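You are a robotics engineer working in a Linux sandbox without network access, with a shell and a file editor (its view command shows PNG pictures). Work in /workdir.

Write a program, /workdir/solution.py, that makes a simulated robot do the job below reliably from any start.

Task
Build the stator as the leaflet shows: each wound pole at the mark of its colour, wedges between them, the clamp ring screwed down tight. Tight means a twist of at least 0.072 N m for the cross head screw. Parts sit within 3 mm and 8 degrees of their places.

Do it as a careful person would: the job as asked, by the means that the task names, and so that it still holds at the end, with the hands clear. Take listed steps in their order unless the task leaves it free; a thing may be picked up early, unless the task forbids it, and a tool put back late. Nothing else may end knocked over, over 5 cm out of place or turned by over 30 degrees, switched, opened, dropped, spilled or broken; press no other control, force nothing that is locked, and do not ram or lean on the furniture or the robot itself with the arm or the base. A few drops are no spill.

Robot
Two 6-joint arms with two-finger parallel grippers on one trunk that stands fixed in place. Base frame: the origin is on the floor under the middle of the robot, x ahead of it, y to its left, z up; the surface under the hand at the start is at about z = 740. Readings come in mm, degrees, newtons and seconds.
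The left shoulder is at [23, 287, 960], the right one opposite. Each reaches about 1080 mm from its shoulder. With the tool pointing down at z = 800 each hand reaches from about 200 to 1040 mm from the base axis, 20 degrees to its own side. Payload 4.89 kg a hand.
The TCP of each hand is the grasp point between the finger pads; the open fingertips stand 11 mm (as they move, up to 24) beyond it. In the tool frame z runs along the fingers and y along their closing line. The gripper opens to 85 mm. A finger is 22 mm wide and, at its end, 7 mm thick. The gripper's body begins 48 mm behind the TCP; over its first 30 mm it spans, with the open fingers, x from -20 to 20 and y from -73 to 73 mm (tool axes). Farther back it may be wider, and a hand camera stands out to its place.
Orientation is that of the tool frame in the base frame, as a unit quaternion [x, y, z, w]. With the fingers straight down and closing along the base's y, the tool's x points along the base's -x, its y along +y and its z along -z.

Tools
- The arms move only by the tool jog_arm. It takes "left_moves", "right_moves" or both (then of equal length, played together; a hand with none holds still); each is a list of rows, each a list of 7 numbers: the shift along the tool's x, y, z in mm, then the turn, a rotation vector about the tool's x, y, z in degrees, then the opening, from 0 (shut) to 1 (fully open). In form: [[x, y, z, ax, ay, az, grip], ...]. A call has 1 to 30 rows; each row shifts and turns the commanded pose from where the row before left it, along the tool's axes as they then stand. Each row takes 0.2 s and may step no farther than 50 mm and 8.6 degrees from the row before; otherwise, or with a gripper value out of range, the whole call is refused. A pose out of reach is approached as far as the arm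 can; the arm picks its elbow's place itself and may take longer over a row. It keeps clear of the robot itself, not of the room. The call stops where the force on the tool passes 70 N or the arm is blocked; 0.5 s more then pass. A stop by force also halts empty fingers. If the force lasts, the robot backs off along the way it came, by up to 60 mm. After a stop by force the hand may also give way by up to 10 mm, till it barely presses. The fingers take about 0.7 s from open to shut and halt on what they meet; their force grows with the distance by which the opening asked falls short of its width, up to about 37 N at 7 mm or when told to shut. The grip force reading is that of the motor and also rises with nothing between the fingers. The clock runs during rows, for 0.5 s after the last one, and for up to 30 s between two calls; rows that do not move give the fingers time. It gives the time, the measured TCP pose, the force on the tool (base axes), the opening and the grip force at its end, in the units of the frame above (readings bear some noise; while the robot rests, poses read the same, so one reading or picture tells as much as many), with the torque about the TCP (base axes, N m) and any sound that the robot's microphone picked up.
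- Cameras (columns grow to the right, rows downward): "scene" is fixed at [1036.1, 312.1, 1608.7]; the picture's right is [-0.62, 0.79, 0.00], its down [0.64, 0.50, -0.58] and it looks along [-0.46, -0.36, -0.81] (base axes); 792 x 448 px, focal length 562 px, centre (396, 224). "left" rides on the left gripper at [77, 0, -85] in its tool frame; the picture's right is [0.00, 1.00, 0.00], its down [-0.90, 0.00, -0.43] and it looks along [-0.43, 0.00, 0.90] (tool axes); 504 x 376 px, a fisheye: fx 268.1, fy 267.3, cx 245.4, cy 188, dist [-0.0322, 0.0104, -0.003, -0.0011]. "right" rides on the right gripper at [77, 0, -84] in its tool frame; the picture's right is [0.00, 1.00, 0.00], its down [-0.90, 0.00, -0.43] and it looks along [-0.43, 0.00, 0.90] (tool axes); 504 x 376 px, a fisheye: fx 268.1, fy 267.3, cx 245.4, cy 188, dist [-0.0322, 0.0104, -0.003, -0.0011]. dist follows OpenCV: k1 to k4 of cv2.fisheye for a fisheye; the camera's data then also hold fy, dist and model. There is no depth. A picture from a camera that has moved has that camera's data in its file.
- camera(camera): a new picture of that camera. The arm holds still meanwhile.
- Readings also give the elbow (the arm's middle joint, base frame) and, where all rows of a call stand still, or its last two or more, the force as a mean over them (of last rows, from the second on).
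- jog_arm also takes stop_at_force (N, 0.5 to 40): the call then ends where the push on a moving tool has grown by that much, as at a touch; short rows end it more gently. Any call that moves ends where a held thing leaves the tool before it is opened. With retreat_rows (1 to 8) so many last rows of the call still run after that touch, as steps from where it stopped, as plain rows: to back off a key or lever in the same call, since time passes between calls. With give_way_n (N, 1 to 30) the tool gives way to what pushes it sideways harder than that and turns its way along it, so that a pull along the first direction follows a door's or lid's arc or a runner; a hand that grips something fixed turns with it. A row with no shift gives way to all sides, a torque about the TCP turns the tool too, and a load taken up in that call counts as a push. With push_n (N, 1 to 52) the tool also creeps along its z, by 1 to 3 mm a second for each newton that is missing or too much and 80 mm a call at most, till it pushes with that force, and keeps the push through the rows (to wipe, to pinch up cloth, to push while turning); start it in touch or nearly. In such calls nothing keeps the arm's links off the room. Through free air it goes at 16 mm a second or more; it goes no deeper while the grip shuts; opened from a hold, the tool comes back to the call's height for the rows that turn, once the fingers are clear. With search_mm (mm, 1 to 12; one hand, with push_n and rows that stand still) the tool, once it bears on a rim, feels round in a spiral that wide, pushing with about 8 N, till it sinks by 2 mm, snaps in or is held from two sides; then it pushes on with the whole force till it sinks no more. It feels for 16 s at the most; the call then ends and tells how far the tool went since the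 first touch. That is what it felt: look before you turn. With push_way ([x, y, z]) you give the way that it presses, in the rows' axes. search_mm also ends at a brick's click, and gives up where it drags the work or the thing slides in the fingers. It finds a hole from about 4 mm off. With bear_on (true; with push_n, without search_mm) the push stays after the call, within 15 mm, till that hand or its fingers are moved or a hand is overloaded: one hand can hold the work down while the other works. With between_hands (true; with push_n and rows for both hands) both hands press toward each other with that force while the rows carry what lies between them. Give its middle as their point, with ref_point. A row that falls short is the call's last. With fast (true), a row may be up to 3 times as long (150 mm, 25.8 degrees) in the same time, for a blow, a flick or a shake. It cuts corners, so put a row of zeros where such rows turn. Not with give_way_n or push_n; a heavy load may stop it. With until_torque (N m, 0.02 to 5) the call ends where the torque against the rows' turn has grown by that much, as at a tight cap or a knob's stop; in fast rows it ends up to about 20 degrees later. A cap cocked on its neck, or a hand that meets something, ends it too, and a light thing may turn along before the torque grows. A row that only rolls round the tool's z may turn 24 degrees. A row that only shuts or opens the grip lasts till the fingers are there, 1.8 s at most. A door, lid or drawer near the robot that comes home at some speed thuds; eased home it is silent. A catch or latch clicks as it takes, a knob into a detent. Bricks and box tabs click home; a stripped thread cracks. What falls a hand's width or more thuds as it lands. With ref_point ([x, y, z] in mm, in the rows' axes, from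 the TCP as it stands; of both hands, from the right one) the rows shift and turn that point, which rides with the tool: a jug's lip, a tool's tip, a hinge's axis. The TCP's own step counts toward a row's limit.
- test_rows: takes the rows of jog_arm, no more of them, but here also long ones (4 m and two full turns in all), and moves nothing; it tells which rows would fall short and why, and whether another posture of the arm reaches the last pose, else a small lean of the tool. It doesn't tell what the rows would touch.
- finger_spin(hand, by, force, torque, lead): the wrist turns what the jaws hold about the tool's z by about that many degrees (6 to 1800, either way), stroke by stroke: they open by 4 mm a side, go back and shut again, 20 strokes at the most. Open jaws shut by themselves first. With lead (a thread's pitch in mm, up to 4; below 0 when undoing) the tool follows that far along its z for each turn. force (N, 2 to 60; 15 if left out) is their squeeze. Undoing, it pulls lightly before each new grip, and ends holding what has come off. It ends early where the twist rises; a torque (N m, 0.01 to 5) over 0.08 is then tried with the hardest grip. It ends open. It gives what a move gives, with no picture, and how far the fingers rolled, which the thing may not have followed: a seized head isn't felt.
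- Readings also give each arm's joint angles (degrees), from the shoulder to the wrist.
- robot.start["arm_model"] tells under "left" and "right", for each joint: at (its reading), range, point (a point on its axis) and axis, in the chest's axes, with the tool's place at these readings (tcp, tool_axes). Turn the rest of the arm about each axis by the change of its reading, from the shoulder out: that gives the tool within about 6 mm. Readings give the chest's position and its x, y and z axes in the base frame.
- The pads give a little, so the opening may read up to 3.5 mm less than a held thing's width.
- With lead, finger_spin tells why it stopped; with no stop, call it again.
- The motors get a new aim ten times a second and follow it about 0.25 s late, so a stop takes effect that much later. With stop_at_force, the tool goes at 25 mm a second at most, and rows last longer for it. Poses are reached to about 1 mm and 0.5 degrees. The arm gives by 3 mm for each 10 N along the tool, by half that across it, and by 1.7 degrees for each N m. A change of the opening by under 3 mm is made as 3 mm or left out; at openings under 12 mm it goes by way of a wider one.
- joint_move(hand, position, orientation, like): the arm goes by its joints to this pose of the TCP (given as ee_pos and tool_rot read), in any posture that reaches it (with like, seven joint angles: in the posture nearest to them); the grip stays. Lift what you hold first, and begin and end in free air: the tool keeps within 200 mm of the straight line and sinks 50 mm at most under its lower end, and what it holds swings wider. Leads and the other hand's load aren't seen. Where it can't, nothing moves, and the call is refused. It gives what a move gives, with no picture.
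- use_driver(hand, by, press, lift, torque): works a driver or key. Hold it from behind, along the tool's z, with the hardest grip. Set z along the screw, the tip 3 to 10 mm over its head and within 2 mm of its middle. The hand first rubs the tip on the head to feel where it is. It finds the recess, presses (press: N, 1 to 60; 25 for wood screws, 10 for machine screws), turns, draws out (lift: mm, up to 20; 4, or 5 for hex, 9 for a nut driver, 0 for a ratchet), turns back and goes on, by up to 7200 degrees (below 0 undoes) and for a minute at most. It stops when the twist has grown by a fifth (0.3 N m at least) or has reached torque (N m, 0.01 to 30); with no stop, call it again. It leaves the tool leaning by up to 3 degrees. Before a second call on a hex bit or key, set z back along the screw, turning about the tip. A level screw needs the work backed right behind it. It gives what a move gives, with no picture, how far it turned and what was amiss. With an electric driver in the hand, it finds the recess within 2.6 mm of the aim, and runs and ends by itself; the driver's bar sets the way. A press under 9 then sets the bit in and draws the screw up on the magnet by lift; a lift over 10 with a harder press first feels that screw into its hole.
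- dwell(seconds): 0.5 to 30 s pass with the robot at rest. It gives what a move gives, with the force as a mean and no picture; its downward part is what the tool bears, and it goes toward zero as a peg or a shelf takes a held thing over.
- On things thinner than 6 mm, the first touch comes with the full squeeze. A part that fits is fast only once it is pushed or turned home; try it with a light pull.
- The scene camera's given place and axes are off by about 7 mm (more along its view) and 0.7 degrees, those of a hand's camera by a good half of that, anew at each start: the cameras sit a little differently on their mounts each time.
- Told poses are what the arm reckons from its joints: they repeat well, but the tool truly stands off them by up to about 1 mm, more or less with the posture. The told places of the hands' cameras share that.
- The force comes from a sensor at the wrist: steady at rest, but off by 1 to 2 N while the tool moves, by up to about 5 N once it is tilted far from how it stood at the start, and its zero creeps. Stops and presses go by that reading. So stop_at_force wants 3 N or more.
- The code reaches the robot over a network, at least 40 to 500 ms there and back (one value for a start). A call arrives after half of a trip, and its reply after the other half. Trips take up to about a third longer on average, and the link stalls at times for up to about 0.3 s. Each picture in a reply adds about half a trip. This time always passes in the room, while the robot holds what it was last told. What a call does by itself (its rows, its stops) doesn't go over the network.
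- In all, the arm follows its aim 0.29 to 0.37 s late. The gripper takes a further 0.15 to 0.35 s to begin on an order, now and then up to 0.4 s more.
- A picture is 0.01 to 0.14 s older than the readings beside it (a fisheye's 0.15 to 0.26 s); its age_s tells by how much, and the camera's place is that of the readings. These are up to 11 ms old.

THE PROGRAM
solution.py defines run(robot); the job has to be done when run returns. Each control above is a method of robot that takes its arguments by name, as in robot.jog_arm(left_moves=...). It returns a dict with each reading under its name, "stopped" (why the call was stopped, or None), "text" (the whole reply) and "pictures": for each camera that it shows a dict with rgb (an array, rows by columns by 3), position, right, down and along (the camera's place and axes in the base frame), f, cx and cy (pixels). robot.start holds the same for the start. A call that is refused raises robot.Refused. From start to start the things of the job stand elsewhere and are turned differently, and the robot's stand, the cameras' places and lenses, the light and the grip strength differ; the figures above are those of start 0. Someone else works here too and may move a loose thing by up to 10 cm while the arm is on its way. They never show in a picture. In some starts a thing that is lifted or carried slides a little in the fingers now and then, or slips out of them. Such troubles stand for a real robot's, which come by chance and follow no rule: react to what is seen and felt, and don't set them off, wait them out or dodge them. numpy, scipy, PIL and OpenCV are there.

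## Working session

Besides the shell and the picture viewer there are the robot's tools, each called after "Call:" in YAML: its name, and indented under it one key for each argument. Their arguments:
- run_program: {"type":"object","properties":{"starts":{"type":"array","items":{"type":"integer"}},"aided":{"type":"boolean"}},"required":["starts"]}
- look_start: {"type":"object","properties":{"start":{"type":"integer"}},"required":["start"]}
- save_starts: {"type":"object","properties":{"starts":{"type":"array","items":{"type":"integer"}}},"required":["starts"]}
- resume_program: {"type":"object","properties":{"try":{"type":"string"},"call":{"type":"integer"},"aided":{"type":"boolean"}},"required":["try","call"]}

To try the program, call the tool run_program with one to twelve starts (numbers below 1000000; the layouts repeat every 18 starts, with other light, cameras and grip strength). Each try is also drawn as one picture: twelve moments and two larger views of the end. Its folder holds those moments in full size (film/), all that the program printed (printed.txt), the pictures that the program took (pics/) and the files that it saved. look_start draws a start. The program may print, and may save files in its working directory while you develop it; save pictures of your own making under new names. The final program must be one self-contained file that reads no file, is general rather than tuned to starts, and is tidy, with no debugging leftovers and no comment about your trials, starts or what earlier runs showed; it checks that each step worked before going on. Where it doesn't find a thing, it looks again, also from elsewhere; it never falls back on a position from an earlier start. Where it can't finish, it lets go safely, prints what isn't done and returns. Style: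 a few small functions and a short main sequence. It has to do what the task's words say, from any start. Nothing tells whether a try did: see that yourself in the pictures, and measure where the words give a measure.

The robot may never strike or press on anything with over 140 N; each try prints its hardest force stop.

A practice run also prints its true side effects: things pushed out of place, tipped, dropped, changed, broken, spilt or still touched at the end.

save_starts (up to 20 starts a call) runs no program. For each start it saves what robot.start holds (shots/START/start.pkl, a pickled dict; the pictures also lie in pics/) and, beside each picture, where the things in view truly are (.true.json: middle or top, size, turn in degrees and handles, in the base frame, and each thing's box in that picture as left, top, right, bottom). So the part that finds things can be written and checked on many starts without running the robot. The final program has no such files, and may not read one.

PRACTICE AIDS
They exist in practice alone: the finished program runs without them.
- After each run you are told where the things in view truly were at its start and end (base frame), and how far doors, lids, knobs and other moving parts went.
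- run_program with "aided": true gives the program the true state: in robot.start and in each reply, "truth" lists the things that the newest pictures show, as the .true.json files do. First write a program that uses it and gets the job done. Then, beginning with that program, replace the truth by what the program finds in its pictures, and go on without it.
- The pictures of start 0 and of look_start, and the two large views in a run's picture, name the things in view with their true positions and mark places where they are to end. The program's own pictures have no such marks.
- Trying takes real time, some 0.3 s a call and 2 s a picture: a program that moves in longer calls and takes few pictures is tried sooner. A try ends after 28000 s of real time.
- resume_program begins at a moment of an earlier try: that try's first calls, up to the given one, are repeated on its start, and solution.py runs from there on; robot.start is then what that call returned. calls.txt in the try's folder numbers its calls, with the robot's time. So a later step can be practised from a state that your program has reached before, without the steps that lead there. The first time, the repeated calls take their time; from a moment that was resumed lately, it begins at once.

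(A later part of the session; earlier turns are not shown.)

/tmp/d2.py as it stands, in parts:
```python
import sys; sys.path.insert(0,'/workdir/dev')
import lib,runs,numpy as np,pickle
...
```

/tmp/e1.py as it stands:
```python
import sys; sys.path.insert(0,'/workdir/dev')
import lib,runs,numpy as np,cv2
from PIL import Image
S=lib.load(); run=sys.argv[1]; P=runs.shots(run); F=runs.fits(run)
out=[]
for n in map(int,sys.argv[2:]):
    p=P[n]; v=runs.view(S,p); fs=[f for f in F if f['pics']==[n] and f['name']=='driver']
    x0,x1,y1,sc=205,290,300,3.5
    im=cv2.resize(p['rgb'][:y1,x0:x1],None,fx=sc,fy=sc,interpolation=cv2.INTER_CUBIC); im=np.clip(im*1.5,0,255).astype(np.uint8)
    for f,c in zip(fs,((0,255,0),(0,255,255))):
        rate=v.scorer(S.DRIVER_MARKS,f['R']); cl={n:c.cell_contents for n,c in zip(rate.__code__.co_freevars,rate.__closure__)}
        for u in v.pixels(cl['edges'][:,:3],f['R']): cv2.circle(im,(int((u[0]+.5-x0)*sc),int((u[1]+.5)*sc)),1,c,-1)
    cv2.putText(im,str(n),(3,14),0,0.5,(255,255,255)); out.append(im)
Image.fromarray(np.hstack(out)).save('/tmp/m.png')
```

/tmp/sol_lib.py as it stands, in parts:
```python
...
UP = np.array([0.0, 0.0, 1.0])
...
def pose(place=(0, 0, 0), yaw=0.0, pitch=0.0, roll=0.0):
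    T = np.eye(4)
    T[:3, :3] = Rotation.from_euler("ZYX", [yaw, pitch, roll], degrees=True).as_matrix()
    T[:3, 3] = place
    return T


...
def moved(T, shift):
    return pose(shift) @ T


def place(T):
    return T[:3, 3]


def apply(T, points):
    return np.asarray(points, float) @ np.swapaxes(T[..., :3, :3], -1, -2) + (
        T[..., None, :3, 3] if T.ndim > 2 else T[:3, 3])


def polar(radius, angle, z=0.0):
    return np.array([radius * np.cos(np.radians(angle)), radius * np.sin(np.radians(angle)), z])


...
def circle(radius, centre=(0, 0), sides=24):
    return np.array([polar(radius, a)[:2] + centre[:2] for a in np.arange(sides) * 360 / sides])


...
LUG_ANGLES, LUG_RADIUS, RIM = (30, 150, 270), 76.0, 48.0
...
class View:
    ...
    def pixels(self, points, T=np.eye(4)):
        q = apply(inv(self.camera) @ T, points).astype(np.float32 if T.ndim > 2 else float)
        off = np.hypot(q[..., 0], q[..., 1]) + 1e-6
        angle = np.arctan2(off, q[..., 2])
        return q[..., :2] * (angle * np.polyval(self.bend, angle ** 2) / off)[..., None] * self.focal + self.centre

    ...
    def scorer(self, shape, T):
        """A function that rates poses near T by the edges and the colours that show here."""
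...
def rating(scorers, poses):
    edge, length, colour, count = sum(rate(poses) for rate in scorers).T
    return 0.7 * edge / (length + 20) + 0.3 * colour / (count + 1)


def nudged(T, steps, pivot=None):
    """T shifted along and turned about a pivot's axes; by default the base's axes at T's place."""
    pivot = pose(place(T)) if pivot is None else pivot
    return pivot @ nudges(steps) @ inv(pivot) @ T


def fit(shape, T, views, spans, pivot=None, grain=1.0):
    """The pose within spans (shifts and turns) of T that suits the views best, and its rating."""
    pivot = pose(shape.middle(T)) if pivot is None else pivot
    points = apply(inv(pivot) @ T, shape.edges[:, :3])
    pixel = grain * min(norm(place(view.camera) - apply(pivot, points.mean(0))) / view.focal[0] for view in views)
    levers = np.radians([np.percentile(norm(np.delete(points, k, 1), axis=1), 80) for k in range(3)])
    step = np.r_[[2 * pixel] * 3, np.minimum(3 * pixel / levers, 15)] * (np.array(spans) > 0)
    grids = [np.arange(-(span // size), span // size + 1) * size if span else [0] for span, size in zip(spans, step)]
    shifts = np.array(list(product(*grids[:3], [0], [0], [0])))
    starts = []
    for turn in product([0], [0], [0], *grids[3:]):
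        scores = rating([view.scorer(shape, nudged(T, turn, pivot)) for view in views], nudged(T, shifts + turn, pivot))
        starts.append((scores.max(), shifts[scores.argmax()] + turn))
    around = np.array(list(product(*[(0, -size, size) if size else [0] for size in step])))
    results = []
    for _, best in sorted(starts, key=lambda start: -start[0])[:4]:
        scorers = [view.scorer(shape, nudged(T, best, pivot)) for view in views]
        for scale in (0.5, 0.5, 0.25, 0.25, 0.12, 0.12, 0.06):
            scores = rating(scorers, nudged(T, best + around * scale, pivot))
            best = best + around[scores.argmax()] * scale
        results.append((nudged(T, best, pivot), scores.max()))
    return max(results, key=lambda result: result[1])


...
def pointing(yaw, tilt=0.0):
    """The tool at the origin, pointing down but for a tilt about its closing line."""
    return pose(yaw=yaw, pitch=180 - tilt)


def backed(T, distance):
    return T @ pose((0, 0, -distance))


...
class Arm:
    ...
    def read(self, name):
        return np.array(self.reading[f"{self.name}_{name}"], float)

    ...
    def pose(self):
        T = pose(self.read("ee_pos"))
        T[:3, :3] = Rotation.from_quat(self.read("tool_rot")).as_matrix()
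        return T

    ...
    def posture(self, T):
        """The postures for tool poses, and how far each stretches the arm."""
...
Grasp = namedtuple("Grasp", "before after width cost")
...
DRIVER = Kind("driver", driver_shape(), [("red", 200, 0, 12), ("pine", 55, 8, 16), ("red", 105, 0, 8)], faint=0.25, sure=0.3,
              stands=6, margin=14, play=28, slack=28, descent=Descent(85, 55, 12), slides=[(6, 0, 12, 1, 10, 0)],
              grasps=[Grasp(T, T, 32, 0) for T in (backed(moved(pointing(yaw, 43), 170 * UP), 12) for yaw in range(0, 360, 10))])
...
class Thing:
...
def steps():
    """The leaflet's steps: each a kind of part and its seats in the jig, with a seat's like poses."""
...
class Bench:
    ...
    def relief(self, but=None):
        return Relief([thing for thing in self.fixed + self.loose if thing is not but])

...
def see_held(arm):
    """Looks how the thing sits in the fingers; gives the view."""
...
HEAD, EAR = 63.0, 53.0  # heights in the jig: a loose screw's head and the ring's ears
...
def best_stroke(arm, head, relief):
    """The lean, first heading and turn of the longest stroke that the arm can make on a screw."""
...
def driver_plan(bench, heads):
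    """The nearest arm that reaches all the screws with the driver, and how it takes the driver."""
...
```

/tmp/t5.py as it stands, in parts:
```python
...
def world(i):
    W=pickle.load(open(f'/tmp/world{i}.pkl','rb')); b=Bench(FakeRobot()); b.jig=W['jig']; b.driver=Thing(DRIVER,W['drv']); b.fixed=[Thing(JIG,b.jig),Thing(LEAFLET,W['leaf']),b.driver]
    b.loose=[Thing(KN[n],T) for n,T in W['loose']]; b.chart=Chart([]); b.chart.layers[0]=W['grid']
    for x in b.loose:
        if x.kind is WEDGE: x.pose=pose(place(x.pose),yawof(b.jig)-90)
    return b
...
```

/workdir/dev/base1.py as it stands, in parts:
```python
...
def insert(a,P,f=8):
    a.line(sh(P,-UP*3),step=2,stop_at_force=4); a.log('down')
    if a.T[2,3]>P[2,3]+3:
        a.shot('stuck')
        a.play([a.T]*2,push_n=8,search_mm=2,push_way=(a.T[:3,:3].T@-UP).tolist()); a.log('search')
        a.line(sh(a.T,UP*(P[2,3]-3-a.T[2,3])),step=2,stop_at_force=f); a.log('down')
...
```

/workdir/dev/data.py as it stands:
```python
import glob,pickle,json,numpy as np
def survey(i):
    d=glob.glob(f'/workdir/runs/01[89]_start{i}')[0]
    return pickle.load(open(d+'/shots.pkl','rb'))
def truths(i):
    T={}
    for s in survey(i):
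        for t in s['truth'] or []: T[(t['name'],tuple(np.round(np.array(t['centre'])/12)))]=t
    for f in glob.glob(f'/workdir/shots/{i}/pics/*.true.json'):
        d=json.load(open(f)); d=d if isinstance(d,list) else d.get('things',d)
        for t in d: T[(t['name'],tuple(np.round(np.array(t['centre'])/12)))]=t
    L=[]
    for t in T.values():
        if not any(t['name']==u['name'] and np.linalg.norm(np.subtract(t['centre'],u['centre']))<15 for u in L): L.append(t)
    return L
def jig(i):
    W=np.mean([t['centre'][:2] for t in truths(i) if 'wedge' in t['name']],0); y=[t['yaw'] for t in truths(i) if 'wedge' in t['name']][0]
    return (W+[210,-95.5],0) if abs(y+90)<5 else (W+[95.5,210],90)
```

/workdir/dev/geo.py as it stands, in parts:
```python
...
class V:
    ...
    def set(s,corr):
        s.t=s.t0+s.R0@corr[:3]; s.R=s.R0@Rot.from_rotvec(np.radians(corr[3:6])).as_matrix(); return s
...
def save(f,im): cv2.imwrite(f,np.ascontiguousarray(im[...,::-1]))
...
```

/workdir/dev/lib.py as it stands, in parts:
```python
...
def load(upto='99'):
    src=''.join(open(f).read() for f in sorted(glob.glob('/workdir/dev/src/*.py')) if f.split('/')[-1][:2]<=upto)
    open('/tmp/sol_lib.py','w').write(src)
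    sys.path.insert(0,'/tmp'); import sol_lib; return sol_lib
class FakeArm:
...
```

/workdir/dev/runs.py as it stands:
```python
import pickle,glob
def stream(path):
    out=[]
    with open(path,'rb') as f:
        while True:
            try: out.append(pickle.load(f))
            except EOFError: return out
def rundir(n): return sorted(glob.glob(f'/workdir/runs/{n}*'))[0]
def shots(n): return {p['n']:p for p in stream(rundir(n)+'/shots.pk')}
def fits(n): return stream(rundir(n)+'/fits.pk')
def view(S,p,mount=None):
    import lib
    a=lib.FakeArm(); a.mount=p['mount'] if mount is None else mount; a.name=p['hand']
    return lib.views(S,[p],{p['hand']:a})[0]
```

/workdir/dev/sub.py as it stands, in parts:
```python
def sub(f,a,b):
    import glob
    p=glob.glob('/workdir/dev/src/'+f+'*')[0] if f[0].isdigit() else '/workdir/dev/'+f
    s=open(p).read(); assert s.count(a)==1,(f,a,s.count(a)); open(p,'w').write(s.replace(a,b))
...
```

```bash
cd /workdir; cat > /tmp/e2.py <<'E'
__name__='x'
exec(open('/tmp/t5.py').read())
import sol_lib as L
for i in (0,14,5,15,2,11,9):
    b=world(i); b.loose=[]
    for kind,seats in steps():
        for s in seats: b.fixed.append(Thing(kind,b.jig@s[0]))
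    heads=[apply(b.jig,polar(LUG_RADIUS,a,HEAD)) for a in LUG_ANGLES]
    for tilt in (34,37,40,43):
        DRIVER.grasps=[Grasp(T,T,32,0) for T in (backed(moved(pointing(yaw,tilt),170*UP),12) for yaw in range(0,360,10))]; L.GRIP=DRIVER.grasps[0].after
        p=driver_plan(b,heads); o=[]
        if p:
            for h in heads:
                s=best_stroke(p.arm,h,b.relief(but=b.driver)); o.append((round(np.degrees(np.arccos(s.axis[2,2]))),s.turn))
            T=b.driver.pose@p.grasp.before
            print(i,tilt,p.arm.name,o,'stretch',p.arm.posture(T)[1].round(),p.arm.posture(moved(T,90*UP))[1].round(),flush=True)
        else: print(i,tilt,None)
E
OMP_NUM_THREADS=1 python3 /tmp/e2.py
```

```text
0 34 right [(0, 195), (0, 195), (0, 195)] stretch 694.0 714.0
0 37 right [(0, 195), (0, 195), (0, 195)] stretch 685.0 703.0
0 40 right [(0, 195), (0, 195), (0, 195)] stretch 676.0 693.0
0 43 right [(0, 195), (0, 195), (0, 195)] stretch 668.0 684.0
14 34 right [(0, 195), (0, 195), (0, 195)] stretch 731.0 750.0
14 37 right [(0, 195), (0, 195), (0, 195)] stretch 722.0 740.0
14 40 right [(0, 195), (0, 195), (0, 195)] stretch 713.0 730.0
14 43 right [(0, 195), (0, 195), (0, 195)] stretch 706.0 721.0
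5 34 right [(0, 195), (0, 195), (0, 195)] stretch 748.0 767.0
5 37 right [(0, 195), (0, 195), (0, 195)] stretch 739.0 756.0
5 40 right [(0, 195), (0, 195), (0, 195)] stretch 730.0 746.0
5 43 right [(0, 195), (0, 195), (0, 195)] stretch 722.0 737.0
15 34 right [(0, 195), (0, 195), (0, 195)] stretch 686.0 707.0
15 37 right [(0, 195), (0, 195), (0, 195)] stretch 677.0 696.0
15 40 right [(0, 195), (0, 195), (0, 195)] stretch 668.0 686.0
15 43 right [(0, 195), (0, 195), (0, 195)] stretch 661.0 677.0
2 34 None
2 37 left [(0, 105), (0, 105), (8, 105)] stretch 661.0 681.0
2 40 left [(0, 105), (0, 105), (8, 105)] stretch 652.0 670.0
2 43 left [(0, 105), (0, 105), (6, 105)] stretch 644.0 661.0
11 34 left [(0, 195), (0, 105), (2, 105)] stretch 650.0 672.0
11 37 left [(0, 195), (0, 105), (2, 105)] stretch 641.0 661.0
11 40 left [(2, 195), (0, 105), (0, 105)] stretch 632.0 650.0
11 43 left [(2, 195), (0, 105), (0, 105)] stretch 624.0 641.0
9 34 left [(0, 105), (0, 105), (8, 105)] stretch 664.0 684.0
9 37 left [(0, 105), (0, 105), (8, 105)] stretch 654.0 673.0
9 40 left [(0, 105), (0, 105), (6, 105)] stretch 645.0 663.0
9 43 left [(0, 105), (0, 105), (6, 105)] stretch 637.0 653.0
```

```bash
cd /workdir; cat /tmp/d2.py; cat dev/inhand.py; cat dev/sub.py; cat > /tmp/e3.py <<'E'
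import sys; sys.path.insert(0,'/workdir/dev')
import lib,runs,numpy as np,time
from numpy.linalg import inv
S=lib.load(); r=lambda x:np.round(x,1).tolist()
for run in sys.argv[1:]:
    P=runs.shots(run); F=runs.fits(run); seen=set(); a=lib.FakeArm(); a.thing=S.Thing(S.DRIVER,None); o=[]; last=None
    for f in F:
        n=f['pics'][0]
        if f['name']!='driver' or 'see_held' not in f['who'] or n in seen: continue
        seen.add(n); p=P[n]; v=runs.view(S,p); a.pose=p['T']; a.width=p['width']; a.look=lambda:v
        atstand=np.linalg.norm(f['T'][:2,3]-[x for x in F if x['name']=='driver'][0]['R'][:2,3])<30
        if not (atstand and last==n-1): a.held=inv(a.pose)@f['T']
        old=a.held[:3,3]; S.see_held(a); last=n
        was=[g for g in F if g['pics']==[n] and g['name']=='driver']; was=was[1] if was[1]['s']>was[0]['s']+.005 else was[0]
        w=(inv(a.pose)@was['R'])[:3,3]; px=v.pixels(S.place(a.pose@a.held))
        o.append(f"{n}{'S' if atstand else ''}:{a.held[0,3]:.0f},{a.held[2,3]:.0f}"+(f"(was {w[0]:.0f},{w[2]:.0f})" if np.linalg.norm(w-a.held[:3,3])>2 else '')+(f'[{px[1]:.0f}px]' if px[1]<6 else ''))
    print(run,' '.join(o),flush=True)
E
python3 - <<'E'
import sys; sys.path.insert(0,'/workdir/dev')
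from sub import *
sub('30','''    """The pose within spans (shifts and turns) of T that suits the views best, and its rating."""
''','''    """The pose within spans (shifts and turns) of T that suits the views best, and its rating.

    What shows is judged anew only in a search of wide turns, so that no pose gains by leaving the picture.
    """
    def scorers_at(step):
        return [view.scorer(shape, nudged(T, np.multiply(step, max(spans[3:]) > 10), pivot)) for view in views]

''')
sub('30','scores = rating([view.scorer(shape, nudged(T, turn, pivot)) for view in views], nudged(T, shifts + turn, pivot))','scores = rating(scorers_at(turn), nudged(T, shifts + turn, pivot))')
sub('30','scorers = [view.scorer(shape, nudged(T, best, pivot)) for view in views]','scorers = scorers_at(best)')
E
export OMP_NUM_THREADS=1; python3 /tmp/e3.py 028_start13 028_start14 028_start15 028_start2 028_start6 028_start9
```

```text
import sys; sys.path.insert(0,'/workdir/dev')
import lib,runs,numpy as np,pickle
from numpy.linalg import inv,norm
S=lib.load(); K={k.name:k for k in S.PARTS}
C=pickle.load(open('/tmp/cases.pk','rb'))
for c in C:
    if not c['first'] or c['t'] is None or c['name'].split()[-1] not in sys.argv[1].split(','): continue
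    p=c['p']; v=runs.view(S,p); sh=K[c['name']].shape; E=c['T']; tool=p['T']; t=c['t']
    closing=np.degrees(np.arctan2(-tool[0,1],tool[1,1])); pads=S.pose(S.apply(tool,(0,0,S.finger_length(p['width'])-6)),closing)
    T,s=S.fit(sh,E,[v],(1.5,1.5,0,0,0,0),pads)
    cen=S.nudged(E,S.step_between(pads,T@inv(E)@pads)*(0,1,0,1,0,0),pads)
    T2,s2=S.fit(sh,cen,[v],(0,0,6,0,5,0),pads)
    d1=S.step_between(pads,T@inv(E)@pads); d2=S.step_between(pads,T2@inv(E)@pads)
    mid=(sh.points.min(0)+sh.points.max(0))/2
    if 'pole' in c['name']: mid=np.array([1.3,0,28.5])
    e=[pads[:3,:3].T@(np.array(t['centre'])-S.apply(X,mid)) for X in (E,T,T2)]
    look=np.degrees(np.arccos(S.unit(S.place(v.camera)-S.place(pads))[2]))
    L=[v.scorer(sh,X)(X[None])[0] for X in (T,T2)]
    print(c['run'][2:],p['n'],c['name'][:6],'view %2.0f'%look,'s %.2f %.2f %s'%(s,s2,'*' if s2>s+.02 else ' '),'near',np.round(d1[:2],1),'slide',np.round(d2[[2,4]],1),'| true tilt',t['tilt'],'dz %.1f'%(t['foot_top_z'][0]-E[2,3]),'ex',np.round([x[0] for x in e],1),'len',[int(l[1]) for l in L])
import sys,glob; sys.path.insert(0,'/workdir/dev')
import runs,numpy as np
def cases(prefixes,names=None):
    """(run, shot, [fits]) for every in-hand look"""
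    out=[]
    for pre in prefixes:
        for d in sorted(glob.glob(f'/workdir/runs/{pre}*')):
            run=d.split('/')[-1]
            try: F=runs.stream(d+'/fits.pk'); sh={p['n']:p for p in runs.stream(d+'/shots.pk')}
            except Exception as e: continue
            by={}
            for f in F:
                if f['who'].endswith('see_held') and f['name']!='driver' and (names is None or f['name'].split()[-1] in names): by.setdefault(f['pics'][0],[]).append(f)
            out+=[(run,sh[n],fs) for n,fs in by.items() if n in sh]
    return out
def truth(S,p,name,T):
    k=[k for k in S.PARTS if k.name==name][0]; c=S.apply(T,(k.shape.points.min(0)+k.shape.points.max(0))/2)
    L=[t for t in p['truth'] or [] if name.split()[0] in t['name'] and name.split()[-1] in t['name'] and np.linalg.norm(t['centre']-c)<25]
    return min(L,key=lambda t:np.linalg.norm(t['centre']-c),default=None)
def chosen(fs,lead=0.04):
    b=fs[0]
    for f in fs[1:]:
        if f['s']>b['s']+lead: b=f
    return b
def sub(f,a,b):
    import glob
    p=glob.glob('/workdir/dev/src/'+f+'*')[0] if f[0].isdigit() else '/workdir/dev/'+f
    s=open(p).read(); assert s.count(a)==1,(f,a,s.count(a)); open(p,'w').write(s.replace(a,b))
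def between(f,a,b,new):
    """replace from the start of a up to (not including) b; b None = to the end"""
    import glob
    p=glob.glob('/workdir/dev/src/'+f+'*')[0] if f[0].isdigit() else '/workdir/dev/'+f
    s=open(p).read(); assert s.count(a)==1,(f,a,s.count(a)); i=s.index(a); j=len(s) if b is None else s.index(b,i+1)
    open(p,'w').write(s[:i]+new+s[j:])
028_start13 79S:117,136 80:116,137 81:119,135 82:124,135 83:122,137 84:126,134 85:124,140 86:126,140 87:128,138 88:129,139 89:128,139 90:129,139 91:129,145 92S:128,146(was 140,138) 93S:128,146(was 143,135)
028_start14 75S:116,134 76:118,133 77:120,133 78:121,132 79:122,131 80:124,131 81:123,132 82:124,132 83:124,133 84:124,133 85:124,133 86:124,134 87:124,135 88:127,134 89:127,133 90:127,133(was 130,131) 91:128,133[6px] 92:126,135 93:126,135 94:128,135 95:127,136 96:128,136 97:129,136[5px] 98:128,137 99:129,137[5px] 100:131,136[3px] 101:132,136[3px] 102:130,139[4px] 103:130,139[4px] 104S:130,140(was 136,136)[5px] 105S:130,139(was 136,135)[4px] 106S:131,136(was 137,132)[1px] 107S:134,135(was 138,133)[-2px] 108S:138,133[-6px] 109S:136,135[-4px] 111S:111,139 112:112,139 113:117,135 114:118,133 115:118,134 116:120,133 117:122,131 118:121,133 119:121,133 120:122,133 121:120,136 122:122,135 123:124,133 124:127,136 125:128,137 126:127,142 127S:126,143(was 133,138) 128S:127,142(was 133,138) 129S:127,143(was 133,138) 130S:127,142(was 133,138) 131S:126,142(was 133,138) 132S:127,141(was 134,137) 133S:128,141(was 134,137) 134S:127,142(was 134,137) 135S:128,141(was 134,137) 136S:127,141(was 134,137) 137S:128,140(was 134,136) 138S:128,140(was 134,136) 139S:128,140(was 134,136) 140S:128,141(was 135,136) 141S:128,140(was 134,136) 142S:128,140(was 134,136) 143S:129,140(was 135,136)[6px] 144S:129,140(was 135,136)[6px] 145S:128,141(was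 134,136)[6px] 146S:128,140(was 134,136)[6px] 147S:128,140(was 135,136)[6px] 148S:129,140(was 135,136)[6px] 149S:128,140(was 135,136)[6px] 150S:129,140(was 135,135)[6px] 151S:129,140(was 135,135)[6px] 152S:128,139(was 134,135)[6px] 153S:129,140(was 135,135)[5px] 154S:129,139(was 135,135)[5px]
028_start15 49S:116,134 50:117,133 51:120,131 52:127,125 53:120,132 54:121,131 55:123,131 56:123,131 57:124,132 58:125,132 59:126,131 60:126,132 61:126,132 62:126,133 63:126,133 64:127,133 65:126,134 66:126,133 67:125,135 68:128,134 69:126,136 70:128,135 71:130,133[5px] 72:132,133(was 136,130)[3px] 73:128,138 74:130,136[5px] 75:132,135[3px] 76:132,136[4px] 77:130,139 78:129,140 79S:128,140(was 138,133) 80S:129,140(was 139,132) 81S:128,140(was 135,135) 82S:128,140(was 134,136) 83S:129,139(was 135,135) 84S:130,138(was 136,134)[5px] 85S:130,139(was 136,134)[6px] 86S:130,138(was 136,134)[5px] 87S:131,138(was 136,134)[5px] 88S:131,138(was 137,134)[5px] 89S:131,137(was 137,133)[4px] 90S:132,137(was 138,132)[3px] 91S:132,137(was 137,133)[3px] 92S:132,136(was 138,132)[2px] 93S:133,135(was 139,131)[1px] 94S:134,135(was 136,133)[0px] 95S:135,134(was 137,132)[-1px] 96S:137,132(was 140,129)[-3px] 97S:138,131[-5px] 105S:112,138 106:113,138 107:118,133 108:120,131 109:121,132 110:121,131 111:122,131 112:122,131 113:123,132 114:125,130 115:124,132 116:125,132 117:126,132 118:127,132 119:127,132 120:128,132 121:125,136 122:125,137 123:126,136 124:129,133 125S:128,134(was 136,127) 126S:129,133[6px]
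028_start2 59S:120,131 60:121,130 61:120,132 62:120,131 63:119,133 64:121,131 65:119,134 66:120,132 67:122,132 68:123,130 69:121,133 70:122,133 71:122,134 72:125,132 73:126,131 74:124,133 75:124,132 76:125,132 77:125,132 78:125,133 79:126,132 80:127,132 81:127,133 82:124,135 83:125,135 84:126,134 85:125,134 86:126,134 87:130,131 88:124,136 89:124,137 90:127,134 91:125,136 92:126,135 93:126,135 94:127,135 95:127,135 96:127,134 97:127,135 98:126,136 99:127,136 100:128,135 101:127,136 102:129,135 103:129,135 104:129,135 105:129,135 106:129,136 107:129,137 108:129,137 109:129,136 110:130,137 111:129,137 112:129,137 113:129,138 114:129,138 115:128,139 116:130,138 117:130,138 118:130,138 119:130,138 120:129,139 121:129,139 122:129,139 123:129,140 124:130,139 125:130,140 126S:129,140 128S:117,134 129:132,119 130:118,133 131:120,130 132:120,130 133:121,130 134:121,131 135:122,130 136:122,130 137:122,130 138:122,133 139:124,132 140:123,133 141:122,133 142:126,136 143:125,136 144:126,136 145:123,139 146:125,137 147:124,137 148:124,137 149:125,138 150:126,137 151:127,136 152S:126,137 153S:126,136 154S:126,136 155S:126,136 156S:126,136 157S:126,136 158S:126,136 159S:125,137 160S:126,137 161S:126,136 162S:125,137
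028_start6 93S:119,131 94:119,132 95:118,133 96:118,134 97:114,137 98:116,136 99:116,135 100:119,134 101:115,137 102:117,135 103:119,135 104:119,135 105:120,136 106:119,138 107:119,138 108:120,137 109:122,136 110:122,136 111:122,136 112:122,137 113:122,137 114:124,137 115:122,138 116:119,140 117:121,139 118:121,139 119:122,139 120:120,140 121:120,140 122:123,138 123:122,139 124:124,142 125:124,142 126:124,142 127:124,141 128:125,141 129:126,142 130:127,141 131:124,143 132:124,143 133:125,142 134:124,142 135:124,143 136:126,141 137:126,143 138:125,143 139:126,143 140:126,142 141:127,142 142S:128,142 144S:117,133 145:117,132 146:118,133 147:119,132 148:115,135 149:115,135 150:115,135 151:116,136 152:115,135 153:116,136 154:116,135 155:115,136 156:116,136 157:117,136 158:117,136 159:117,135 160:117,135 161:117,136 162:118,136 163:118,137 164:118,137 165:118,137 166:119,138 167:118,138 168:119,138 169:118,138 170:119,138 171:119,138 172:119,138 173:119,138 174:119,139 175:120,139 176:120,139 177:118,140 178:119,140 179:120,140 180:120,140 181:120,139 182S:120,140
028_start9 85S:120,131 86:120,130 87:119,132 88:120,132 89:120,132 90:118,134 91:120,131 92:121,131 93:120,132 94:122,130 95:122,131 96:122,131 97:122,131 98:122,132 99:122,131 100:123,131 101:123,131 102:123,131 103:123,131 104:124,130 105:124,130 106:123,132 107:124,131 108:123,132 109:123,133 110:125,131(was 122,133) 111:125,131 112:123,133 113:123,133 114:123,134 115:123,133 116:124,133 117:124,133 118:124,133 119:125,133 120:125,133 121:125,133 122:124,134 123:125,133 124:126,132 125:126,133 126:126,133 127:124,134 128:124,135 129:126,134 130:127,134 131:129,136 132:129,136 133:127,135 134:128,136 135:128,137 136:126,139 137:128,137 138:128,137 139:127,137(was 133,134) 140:129,137 141:128,137 142:129,136 143:133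,139(was 138,135)[4px] 144S:133,138(was 137,136)[3px] 146S:114,137 147:114,137 148:121,131 149:121,131 150:122,130 151:120,132 152:121,131 153:121,132 154:122,131 155:122,131 156:122,131 157:123,131 158:122,132 159:123,131 160:122,132 161:124,136 162:125,136 163:126,134 164:126,135 165:125,136 166:126,135 167:124,137 168:125,136 169:124,137 170:125,137 171:125,139 172:126,138 173:128,137 174S:127,138(was 133,134)
```

```bash
cd /workdir; awk '/STATE driver/{f=1} f' runs/028_start2/log.txt | grep -v "FIT see_held\|turn_screw\|swing_back" | awk -F'[][ ]+' '$2>=990' | grep -v "STROKE\|set_tip" | cut -c1-210 | awk '/approach\/locate/{c=14} c-->0 || /set_in|release|FAIL/' | head -70; python3 - <<'E'
import sys; sys.path.insert(0,'/workdir/dev')
import runs
P=runs.shots('028_start13')
print([ (t['name'],t['centre'],t.get('size')) for t in P[94]['truth']])
E
```

```text
[1012 1900s]   mv set_in/jog l 2  [922.9, 199.7, 995.7] F [-0.5, 0.3, 1.3] Mz -0.03 w 29.2  
[1016 1912s]   mv release/jog l 1  [923.4, 200.0, 962.9] F [-0.7, 0.4, 1.3] Mz -0.06 w 57.3  
[1017 1913s]   mv release/jog l 1  [906.5, 203.2, 981.0] F [-0.2, 0.1, 1.5] Mz -0.04 w 57.3  
[1020 1916s] FIT approach/locate driver pic [127] 0.19->0.47 d [1.9, -7.7, 0.0, 0.0, 0.0, -0.0] at [925.6, 190.2, 746.0] 0 
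[1021 1918s]   mv take/jog l 2  [900.0, 194.6, 943.6] F [-1.1, 0.8, 1.8] Mz -0.06 w 60.1  
[1022 1920s]   mv take/jog l 9 {'stop_at_force': 5} [917.7, 192.2, 924.0] F [-0.9, 0.4, 2.1] Mz -0.01 w 60.1  
[1023 1922s]   mv settle/jog l 1  [917.4, 191.0, 925.0] F [-0.8, -0.1, 2.0] Mz -0.01 w 60.1  
[1024 1923s]   mv settle/jog l 1  [917.4, 191.2, 925.0] F [-0.7, 0.0, 2.1] Mz 0.0 w 60.1  
[1025 1925s]   mv fingers/jog l 1  [917.6, 192.3, 925.1] F [-0.8, 0.6, 1.7] Mz -0.03 w 30.0  
[1026 1928s]   mv take/jog l 9  [917.5, 191.6, 1004.0] F [-0.5, -0.1, 0.3] Mz -0.02 w 30.0  
[1027 1928s] TIP [116.8, 1.1, 133.6] axis [0.6, -0.4] pad [-0.4, 0.8, 173.0]
[1028 1931s]   mv travel/jog l 8  [919.9, -81.3, 994.6] F [-0.3, 0.9, 1.3] Mz -0.11 w 30.0  
[1029 1931s] TIP [132.3, 5.2, 119.0] axis [2.4, 8.4] pad [-6.1, 1.0, 173.9]
[1029 1931s] FIT drive_screw/seeming_shift clamp ring pic [129] 0.57->0.57 d [0.2, -0.6, 0.0, 0.0, 0.0, 0.0] at [864.6, -91.0, 788.0] 90 | true clamp rin d[-13.1, 9.0, 0.0] yaw 30.0 tilt 0 z [788.0, 798.0]
[1032 1939s]   mv lower/jog l 18 {'stop_at_force': 3} [914.8, -83.4, 965.1] F [-0.5, 0.5, 1.9] Mz -0.07 w 30.0  
[1035 1941s] TIP [117.5, 5.9, 132.6] axis [2.4, -0.5] pad [0.8, 1.4, 172.8]
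[1037 1946s]   mv lower/jog l 18 {'stop_at_force': 3} [919.9, -79.8, 977.3] F [-0.8, 0.6, 2.6] Mz -0.07 w 30.0 stopped in row 8 (left hand): the force on the tool changed by as much as was asked; the commanded 
[1224 2280s]   mv set_in/jog l 2  [920.9, 194.3, 990.6] F [-0.5, 0.6, 1.4] Mz -0.07 w 29.2  
[1227 2285s]   mv set_in/jog l 4  [920.2, 194.9, 1016.7] F [-0.4, 1.0, 0.2] Mz -0.11 w 29.2  
[1229 2287s]   mv set_in/jog l 2  [920.1, 195.0, 990.8] F [-0.7, 0.6, 1.5] Mz -0.05 w 29.2  
[1232 2292s]   mv set_in/jog l 4  [919.9, 194.3, 1016.9] F [-0.6, 0.9, 0.8] Mz -0.12 w 29.2  
[1234 2294s]   mv set_in/jog l 2  [920.2, 195.2, 991.0] F [-0.4, 0.9, 1.4] Mz -0.1 w 29.2  
[1237 2299s]   mv set_in/jog l 4  [921.2, 194.8, 1016.0] F [-0.6, 0.8, 0.3] Mz -0.11 w 29.2  
[1239 2301s]   mv set_in/jog l 2  [918.0, 195.1, 990.9] F [-0.6, 0.8, 1.1] Mz -0.09 w 29.2  
[1241 2305s]   mv set_in/jog l 4  [918.1, 194.7, 1015.8] F [-0.5, 0.6, 0.4] Mz -0.08 w 29.2  
[1243 2307s]   mv set_in/jog l 2  [918.9, 196.4, 991.5] F [-0.4, 0.6, 1.2] Mz -0.08 w 29.2  
[1245 2311s]   mv set_in/jog l 4  [918.7, 196.5, 1017.1] F [-0.9, 0.4, 0.3] Mz -0.07 w 29.2  
[1247 2313s]   mv set_in/jog l 2  [920.8, 193.5, 990.8] F [-0.5, 0.8, 1.3] Mz -0.09 w 29.2  
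[1249 2317s]   mv set_in/jog l 4  [921.3, 193.9, 1016.9] F [-0.5, 0.8, 0.3] Mz -0.1 w 29.2  
[1251 2319s]   mv set_in/jog l 2  [920.0, 193.5, 990.5] F [-1.1, 1.1, 1.2] Mz -0.1 w 29.2  
[1253 2323s]   mv set_in/jog l 4  [919.6, 193.4, 1016.7] F [-0.6, 1.0, 0.4] Mz -0.11 w 29.2  
[1255 2325s]   mv set_in/jog l 2  [921.8, 195.9, 990.7] F [-0.9, 0.7, 1.4] Mz -0.06 w 29.2  
[1258 2330s]   mv set_in/jog l 4  [920.7, 196.0, 1016.9] F [-0.8, 0.6, 0.6] Mz -0.07 w 29.2  
[1260 2332s]   mv set_in/jog l 2  [922.5, 194.7, 990.4] F [-0.4, 0.5, 1.5] Mz -0.06 w 29.2  
[1262 2336s]   mv set_in/jog l 4  [922.1, 195.2, 1016.4] F [-0.3, 0.6, 0.2] Mz -0.09 w 29.2  
[1264 2338s]   mv set_in/jog l 2  [917.1, 194.4, 990.9] F [-0.1, 0.4, 1.1] Mz -0.06 w 29.2  
[1267 2343s]   mv set_in/jog l 4  [916.2, 195.1, 1015.2] F [-0.2, 0.4, 0.3] Mz -0.07 w 29.2  
[1269 2345s]   mv set_in/jog l 1  [917.4, 197.3, 990.9] F [-0.5, 0.3, 1.2] Mz -0.04 w 29.2  
[1274 2357s]   mv release/jog l 1  [918.8, 196.9, 958.3] F [-0.5, 1.0, 1.4] Mz -0.13 w 57.3  
[1275 2358s]   mv release/jog l 1  [901.6, 199.7, 976.4] F [-0.6, 0.1, 1.3] Mz -0.03 w 57.3  
[('insulating disc', [660.0, -115.0, 757.0], [97.0, 97.0, 18.0]), ('red wound pole', [618.0, -115.0, 778.0], [32.0, 32.0, 57.0]), ('yellow wound pole', [639.0, -151.0, 778.0], [32.0, 32.0, 57.0]), ('blue wound pole', [682.0, -152.0, 778.0], [32.0, 32.0, 57.0]), ('red wound pole', [703.0, -115.0, 778.0], [32.0, 32.0, 57.0]), ('yellow wound pole', [682.0, -78.0, 778.0], [32.0, 32.0, 57.0]), ('blue wound pole', [639.0, -78.0, 778.0], [32.0, 32.0, 57.0]), ('slot wedge', [661.0, -71.0, 777.0], [14.0, 21.0, 55.0]), ('slot wedge', [623.0, -136.0, 777.0], [14.0, 21.0, 55.0]), ('slot wedge', [622.0, -92.0, 777.0], [14.0, 21.0, 55.0]), ('slot wedge', [698.0, -93.0, 777.0], [14.0, 21.0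, 55.0]), ('slot wedge', [699.0, -137.0, 777.0], [14.0, 21.0, 55.0]), ('slot wedge', [661.0, -159.0, 777.0], [14.0, 21.0, 55.0]), ('clamp ring', [669.0, -110.0, 793.0], [148.0, 151.0, 10.0]), ('cross head screw', [726.0, -77.0, 790.0], [9.0, 9.0, 18.0]), ('cross head screw', [594.0, -77.0, 794.0], [9.0, 9.0, 18.0])]
```

```bash
cd /workdir; export OMP_NUM_THREADS=1; python3 /tmp/e1.py 028_start2 126 128 129 130 152; cp /tmp/m.png /tmp/m1.png; cat > /tmp/e4.py <<'E'
import sys; sys.path.insert(0,'/workdir/dev')
import lib,runs,numpy as np,cv2
from PIL import Image
S=lib.load(); out=[]
for run,n,xy in (('028_start13',94,(950,-177)),('028_start13',78,(950,-177)),('028_start14',74,(1000,-227)),('028_start2',58,(927,199)),('028_start2',127,(927,199)),('028_start13',79,(950,-177))):
    p=runs.shots(run)[n]; v=runs.view(S,p); c=np.round(v.pixels(np.array([*xy,775.])))
    sc,half=5,45; M=np.array([[sc,0,-(c[0]-half)*sc],[0,sc,-(c[1]-half)*sc]],float)
    im=cv2.warpAffine(p['rgb'],M,(2*half*sc,2*half*sc),flags=cv2.INTER_CUBIC)
    for r,z in ((15,800),(22,746)):
        for u in v.pixels(np.c_[S.circle(r,xy,36),np.full(36,z)]): cv2.circle(im,tuple(np.round(M@[*u,1]).astype(int).tolist()),1,(0,255,255),-1)
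    out.append(im)
Image.fromarray(np.vstack([np.hstack(out[:3]),np.hstack(out[3:])])).save('/tmp/m.png')
E
python3 /tmp/e4.py
```

```text
(no output)
```

View /tmp/m1.png

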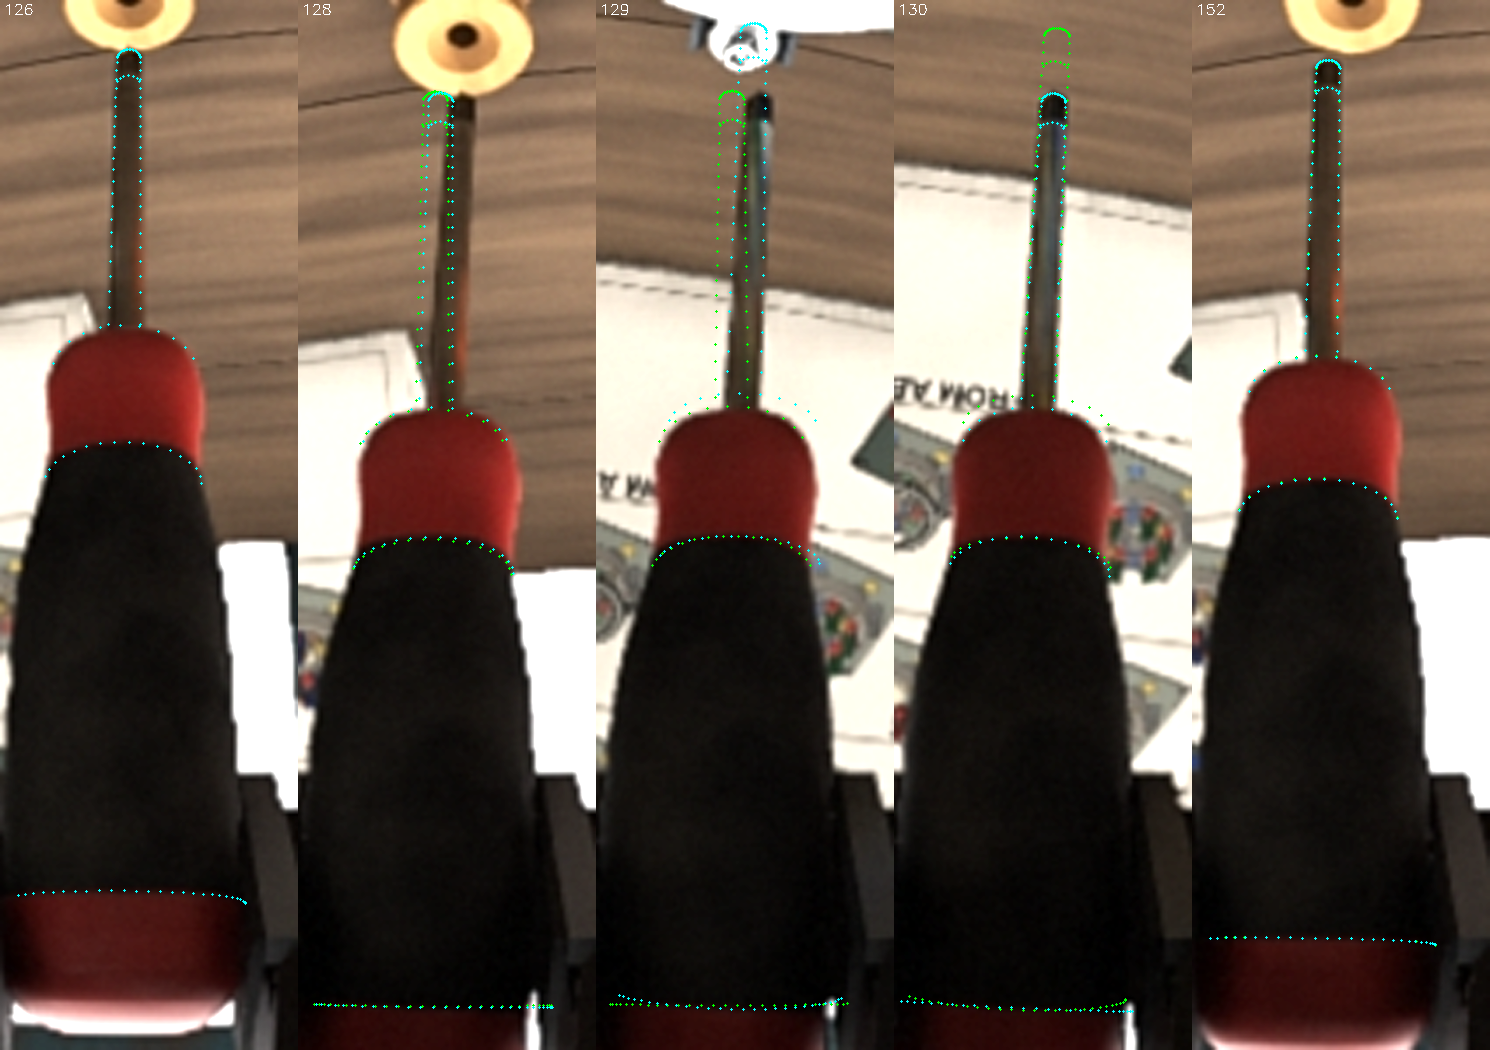

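View /tmp/m.png

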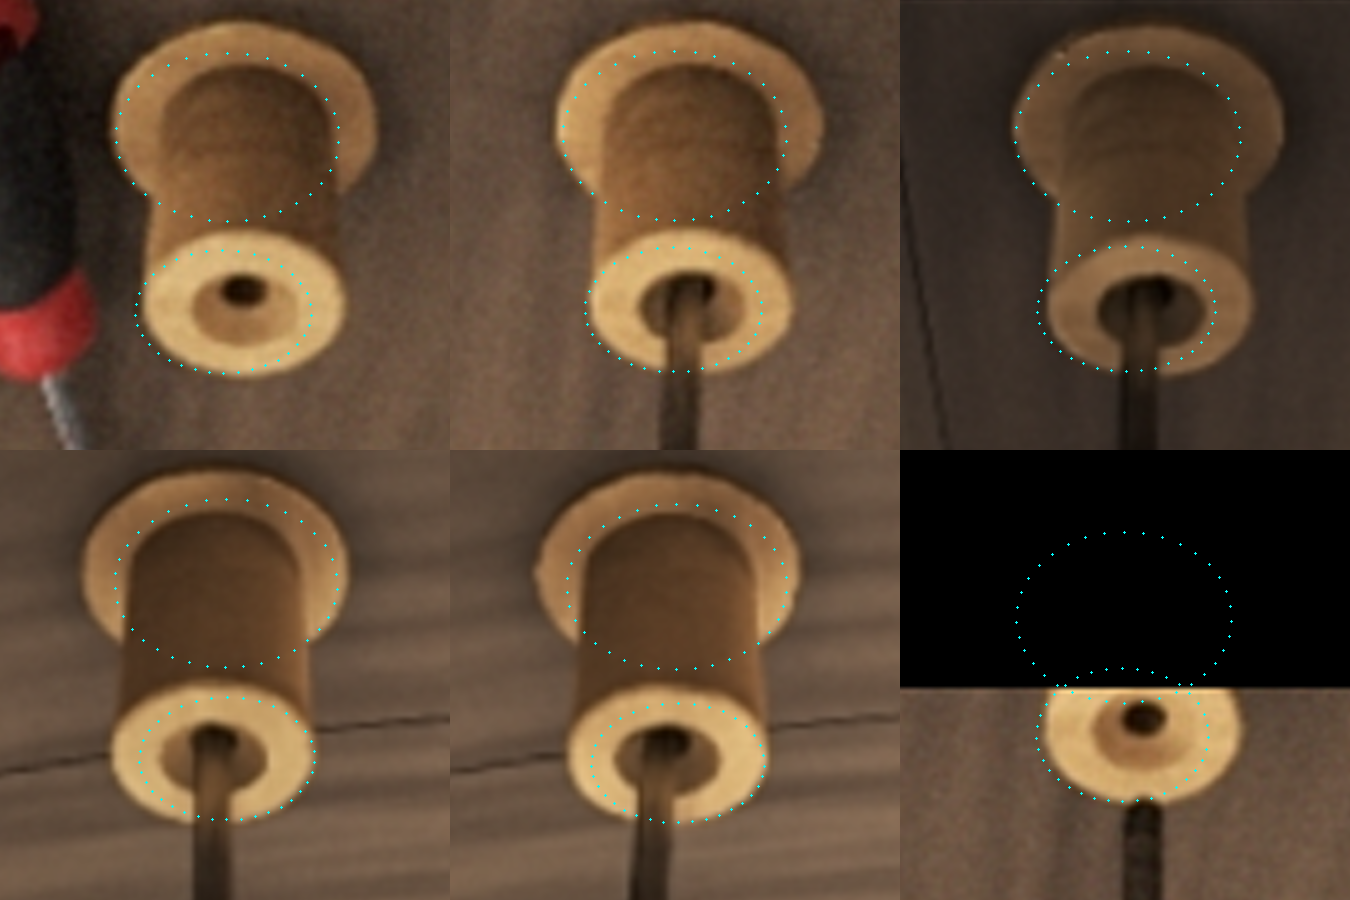

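```bash
cd /workdir; for d in runs/02[3-8]*; do [ -f $d/log.txt ] || continue; echo "$d lifts=$(grep -c 'mv take/jog . [38] ' $d/log.txt) states=$(grep -c STATE $d/log.txt) | $(awk '/STATE/{n++} /FAILURE.*slipped/{printf "OUT#%d(%s %s) ", n,$5,$6} /SLID/{printf "slid#%d(%s) ", n,$4}' $d/log.txt)"; done; grep -h -B3 "FAILURE.*slipped" runs/02[678]*/log.txt | cut -c1-220 | grep -v "^--" | tail -40
```

```text
runs/023_start1 lifts=0 states=1 | 
runs/024_start1 lifts=0 states=1 | 
runs/025_start1 lifts=0 states=1 | 
runs/026_start2 lifts=0 states=7 | slid#4(red) slid#4(red) slid#4(red) slid#4(red) slid#4(red) slid#4(red) 
runs/026_start5 lifts=0 states=19 | 
runs/027_start0 lifts=0 states=4 | 
runs/027_start10 lifts=0 states=18 | 
runs/027_start11 lifts=0 states=3 | 
runs/027_start12 lifts=0 states=20 | 
runs/027_start13 lifts=0 states=19 | slid#2(red) OUT#2(red pole) slid#3(red) 
runs/027_start14 lifts=0 states=21 | OUT#3(red pole) slid#6(yellow) OUT#6(yellow pole) slid#9(blue) slid#17(clamp) 
runs/027_start15 lifts=0 states=22 | slid#9(blue) 
runs/027_start3 lifts=0 states=19 | 
runs/027_start6 lifts=0 states=19 | slid#8(blue) 
runs/027_start7 lifts=0 states=0 | 
runs/027_start8 lifts=0 states=4 | 
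runs/027_start9 lifts=0 states=22 | OUT#4(red pole) slid#8(blue) slid#13(wedge) slid#14(wedge) slid#16(wedge) 
runs/028_start13 lifts=20 states=20 | slid#2(red) slid#4(red) slid#8(blue) OUT#8(blue pole) 
runs/028_start14 lifts=21 states=22 | OUT#3(red pole) slid#5(yellow) slid#9(blue) OUT#9(blue pole) slid#11(blue) slid#16(wedge) 
runs/028_start15 lifts=19 states=19 | 
runs/028_start2 lifts=19 states=19 | 
runs/028_start6 lifts=21 states=22 | slid#7(yellow) slid#8(blue) OUT#8(blue pole) slid#18(clamp) 
runs/028_start9 lifts=21 states=22 | slid#7(yellow) slid#8(blue) OUT#8(blue pole) slid#18(clamp) 
[61 114s]   mv set_in/travel r 2  [700.7, 45.3, 890.9] F [-0.1, -0.3, -1.5] Mz 0.01 w 12.1  
[62 116s] SLID red pole set_in/travel tool [-2.5, -29.4, 80.2] base [12.3, 27.0, -80.1] tilt 0 -> 0 at [687.0, 7.0, 768.0] w 0.0
[62 116s]   mv set_in/travel r 13  [674.3, -18.2, 890.3] F [-0.6, 0.0, -0.1] Mz 0.0 w 0.0 stopped in row 5 (right hand): the held thing left the tool; the commanded pose is now the measured one 
[62 116s] FAILURE the red pole slipped out of the fingers
[78 168s]   mv bring/take r 8 {'stop_at_force': 5} [742.1, 57.1, 810.9] F [0.1, 0.1, 0.4] Mz -0.01 w 28.4  
[79 170s]   mv take/fingers r 1  [742.3, 57.0, 811.3] F [0.1, 0.7, 0.8] Mz 0.02 w 12.0  
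[80 171s]   mv bring/take r 3  [741.4, 56.9, 835.7] F [0.0, 0.3, -0.4] Mz -0.02 w 0.0 stopped in row 3 (right hand): the held thing left the tool; the commanded pose is now the measured one 
[80 171s] FAILURE the red pole slipped out of the fingers
[128 286s]   mv bring/take r 3  [894.7, -159.0, 836.0] F [0.1, 0.4, -2.0] Mz -0.02 w 12.0  
[129 288s] SLID yellow pole set_in/travel tool [1.6, -0.6, 80.6] base [-1.4, -0.2, -80.6] tilt 0 -> 0 at [893.0, -161.0, 768.0] w 0.0
[129 288s]   mv set_in/travel r 2  [895.0, -158.9, 890.6] F [0.2, 0.1, -0.1] Mz -0.02 w 0.0 stopped in row 2 (right hand): the held thing left the tool; the commanded pose is now the measured one 
[129 288s] FAILURE the yellow pole slipped out of the fingers
[105 214s]   mv take/settle l 1  [844.6, 42.5, 812.1] F [-1.1, -1.3, 0.5] Mz 0.06 w 28.6  
[106 216s]   mv take/fingers l 1  [844.6, 42.4, 812.2] F [-1.3, -1.3, 0.7] Mz 0.06 w 11.9  
[107 218s]   mv bring/take l 3  [844.5, 42.3, 837.3] F [-0.9, -0.6, 0.1] Mz 0.02 w 0.0 stopped in row 3 (left hand): the held thing left the tool; the commanded pose is now the measured one 
[107 218s] FAILURE the red pole slipped out of the fingers
[275 505s]   mv travel/jog r 1  [920.5, -77.3, 839.5] F [-2.3, -5.2, -2.0] Mz 0.5 w 12.1  
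[276 508s] SLID blue pole travel/jog tool [-6.5, -61.5, 63.6] base [78.6, -27.0, -31.0] tilt 1 -> 0 at [719.0, 73.0, 768.0] w 0.0
[276 508s]   mv travel/jog r 10  [620.6, 92.0, 840.1] F [-1.9, -5.1, -0.1] Mz 0.45 w 0.0 stopped in row 10 (right hand): the held thing left the tool; the commanded pose is now the measured one 
[276 508s] FAILURE the blue pole slipped out of the fingers
[82 195s]   mv settle/jog r 1  [792.8, -33.7, 811.1] F [0.1, -0.2, 0.1] Mz -0.02 w 28.1  
[83 197s]   mv fingers/jog r 1  [792.8, -33.7, 811.0] F [-0.2, -0.4, 0.2] Mz -0.01 w 12.0  
[84 198s]   mv take/jog r 3  [792.7, -33.8, 835.7] F [0.0, 0.4, -0.7] Mz 0.0 w 0.0 stopped in row 3 (right hand): the held thing left the tool; the commanded pose is now the measured one 
[84 198s] FAILURE the red pole slipped out of the fingers
[207 482s]   mv travel/jog r 1  [998.3, -144.0, 841.1] F [-1.0, 2.2, 0.0] Mz -0.27 w 12.0  
[208 484s] SLID blue pole travel/jog tool [29.5, 29.0, 30.4] base [12.7, 27.2, -41.6] tilt 0 -> 90 at [911.0, -205.0, 757.0] w 0.0
[208 484s]   mv travel/jog r 11  [882.3, -227.5, 840.3] F [-1.7, 2.0, 1.4] Mz -0.23 w 0.0 stopped in row 4 (right hand): the held thing left the tool; the commanded pose is now the measured one 
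[208 484s] FAILURE the blue pole slipped out of the fingers
[202 475s]   mv travel/jog r 2  [738.7, 216.9, 892.2] F [-1.1, -1.1, -2.7] Mz -0.06 w 11.9  
[203 478s] SLID blue pole travel/jog tool [65.9, 32.8, 87.1] base [-64.7, -14.7, -92.8] tilt 2 -> 90 at [712.0, 101.0, 756.0] w 0.0
[203 478s]   mv travel/jog r 20  [779.5, 117.1, 892.3] F [-0.6, -0.1, -0.4] Mz 0.01 w 0.0 stopped in row 7 (right hand): the held thing left the tool; the commanded pose is now the measured one 
[203 478s] FAILURE the blue pole slipped out of the fingers
[246 484s]   mv travel/jog r 2  [812.3, 108.3, 892.6] F [1.0, -0.1, -1.9] Mz 0.07 w 11.9  
[247 486s] SLID blue pole travel/jog tool [54.1, 16.9, 87.5] base [-47.5, -1.3, -92.8] tilt 0 -> 90 at [773.0, 19.0, 756.0] w 0.0
[247 486s]   mv travel/jog r 18  [824.1, 22.4, 893.2] F [-0.2, -0.2, -0.1] Mz 0.03 w 0.0 stopped in row 8 (right hand): the held thing left the tool; the commanded pose is now the measured one 
[247 486s] FAILURE the blue pole slipped out of the fingers
```

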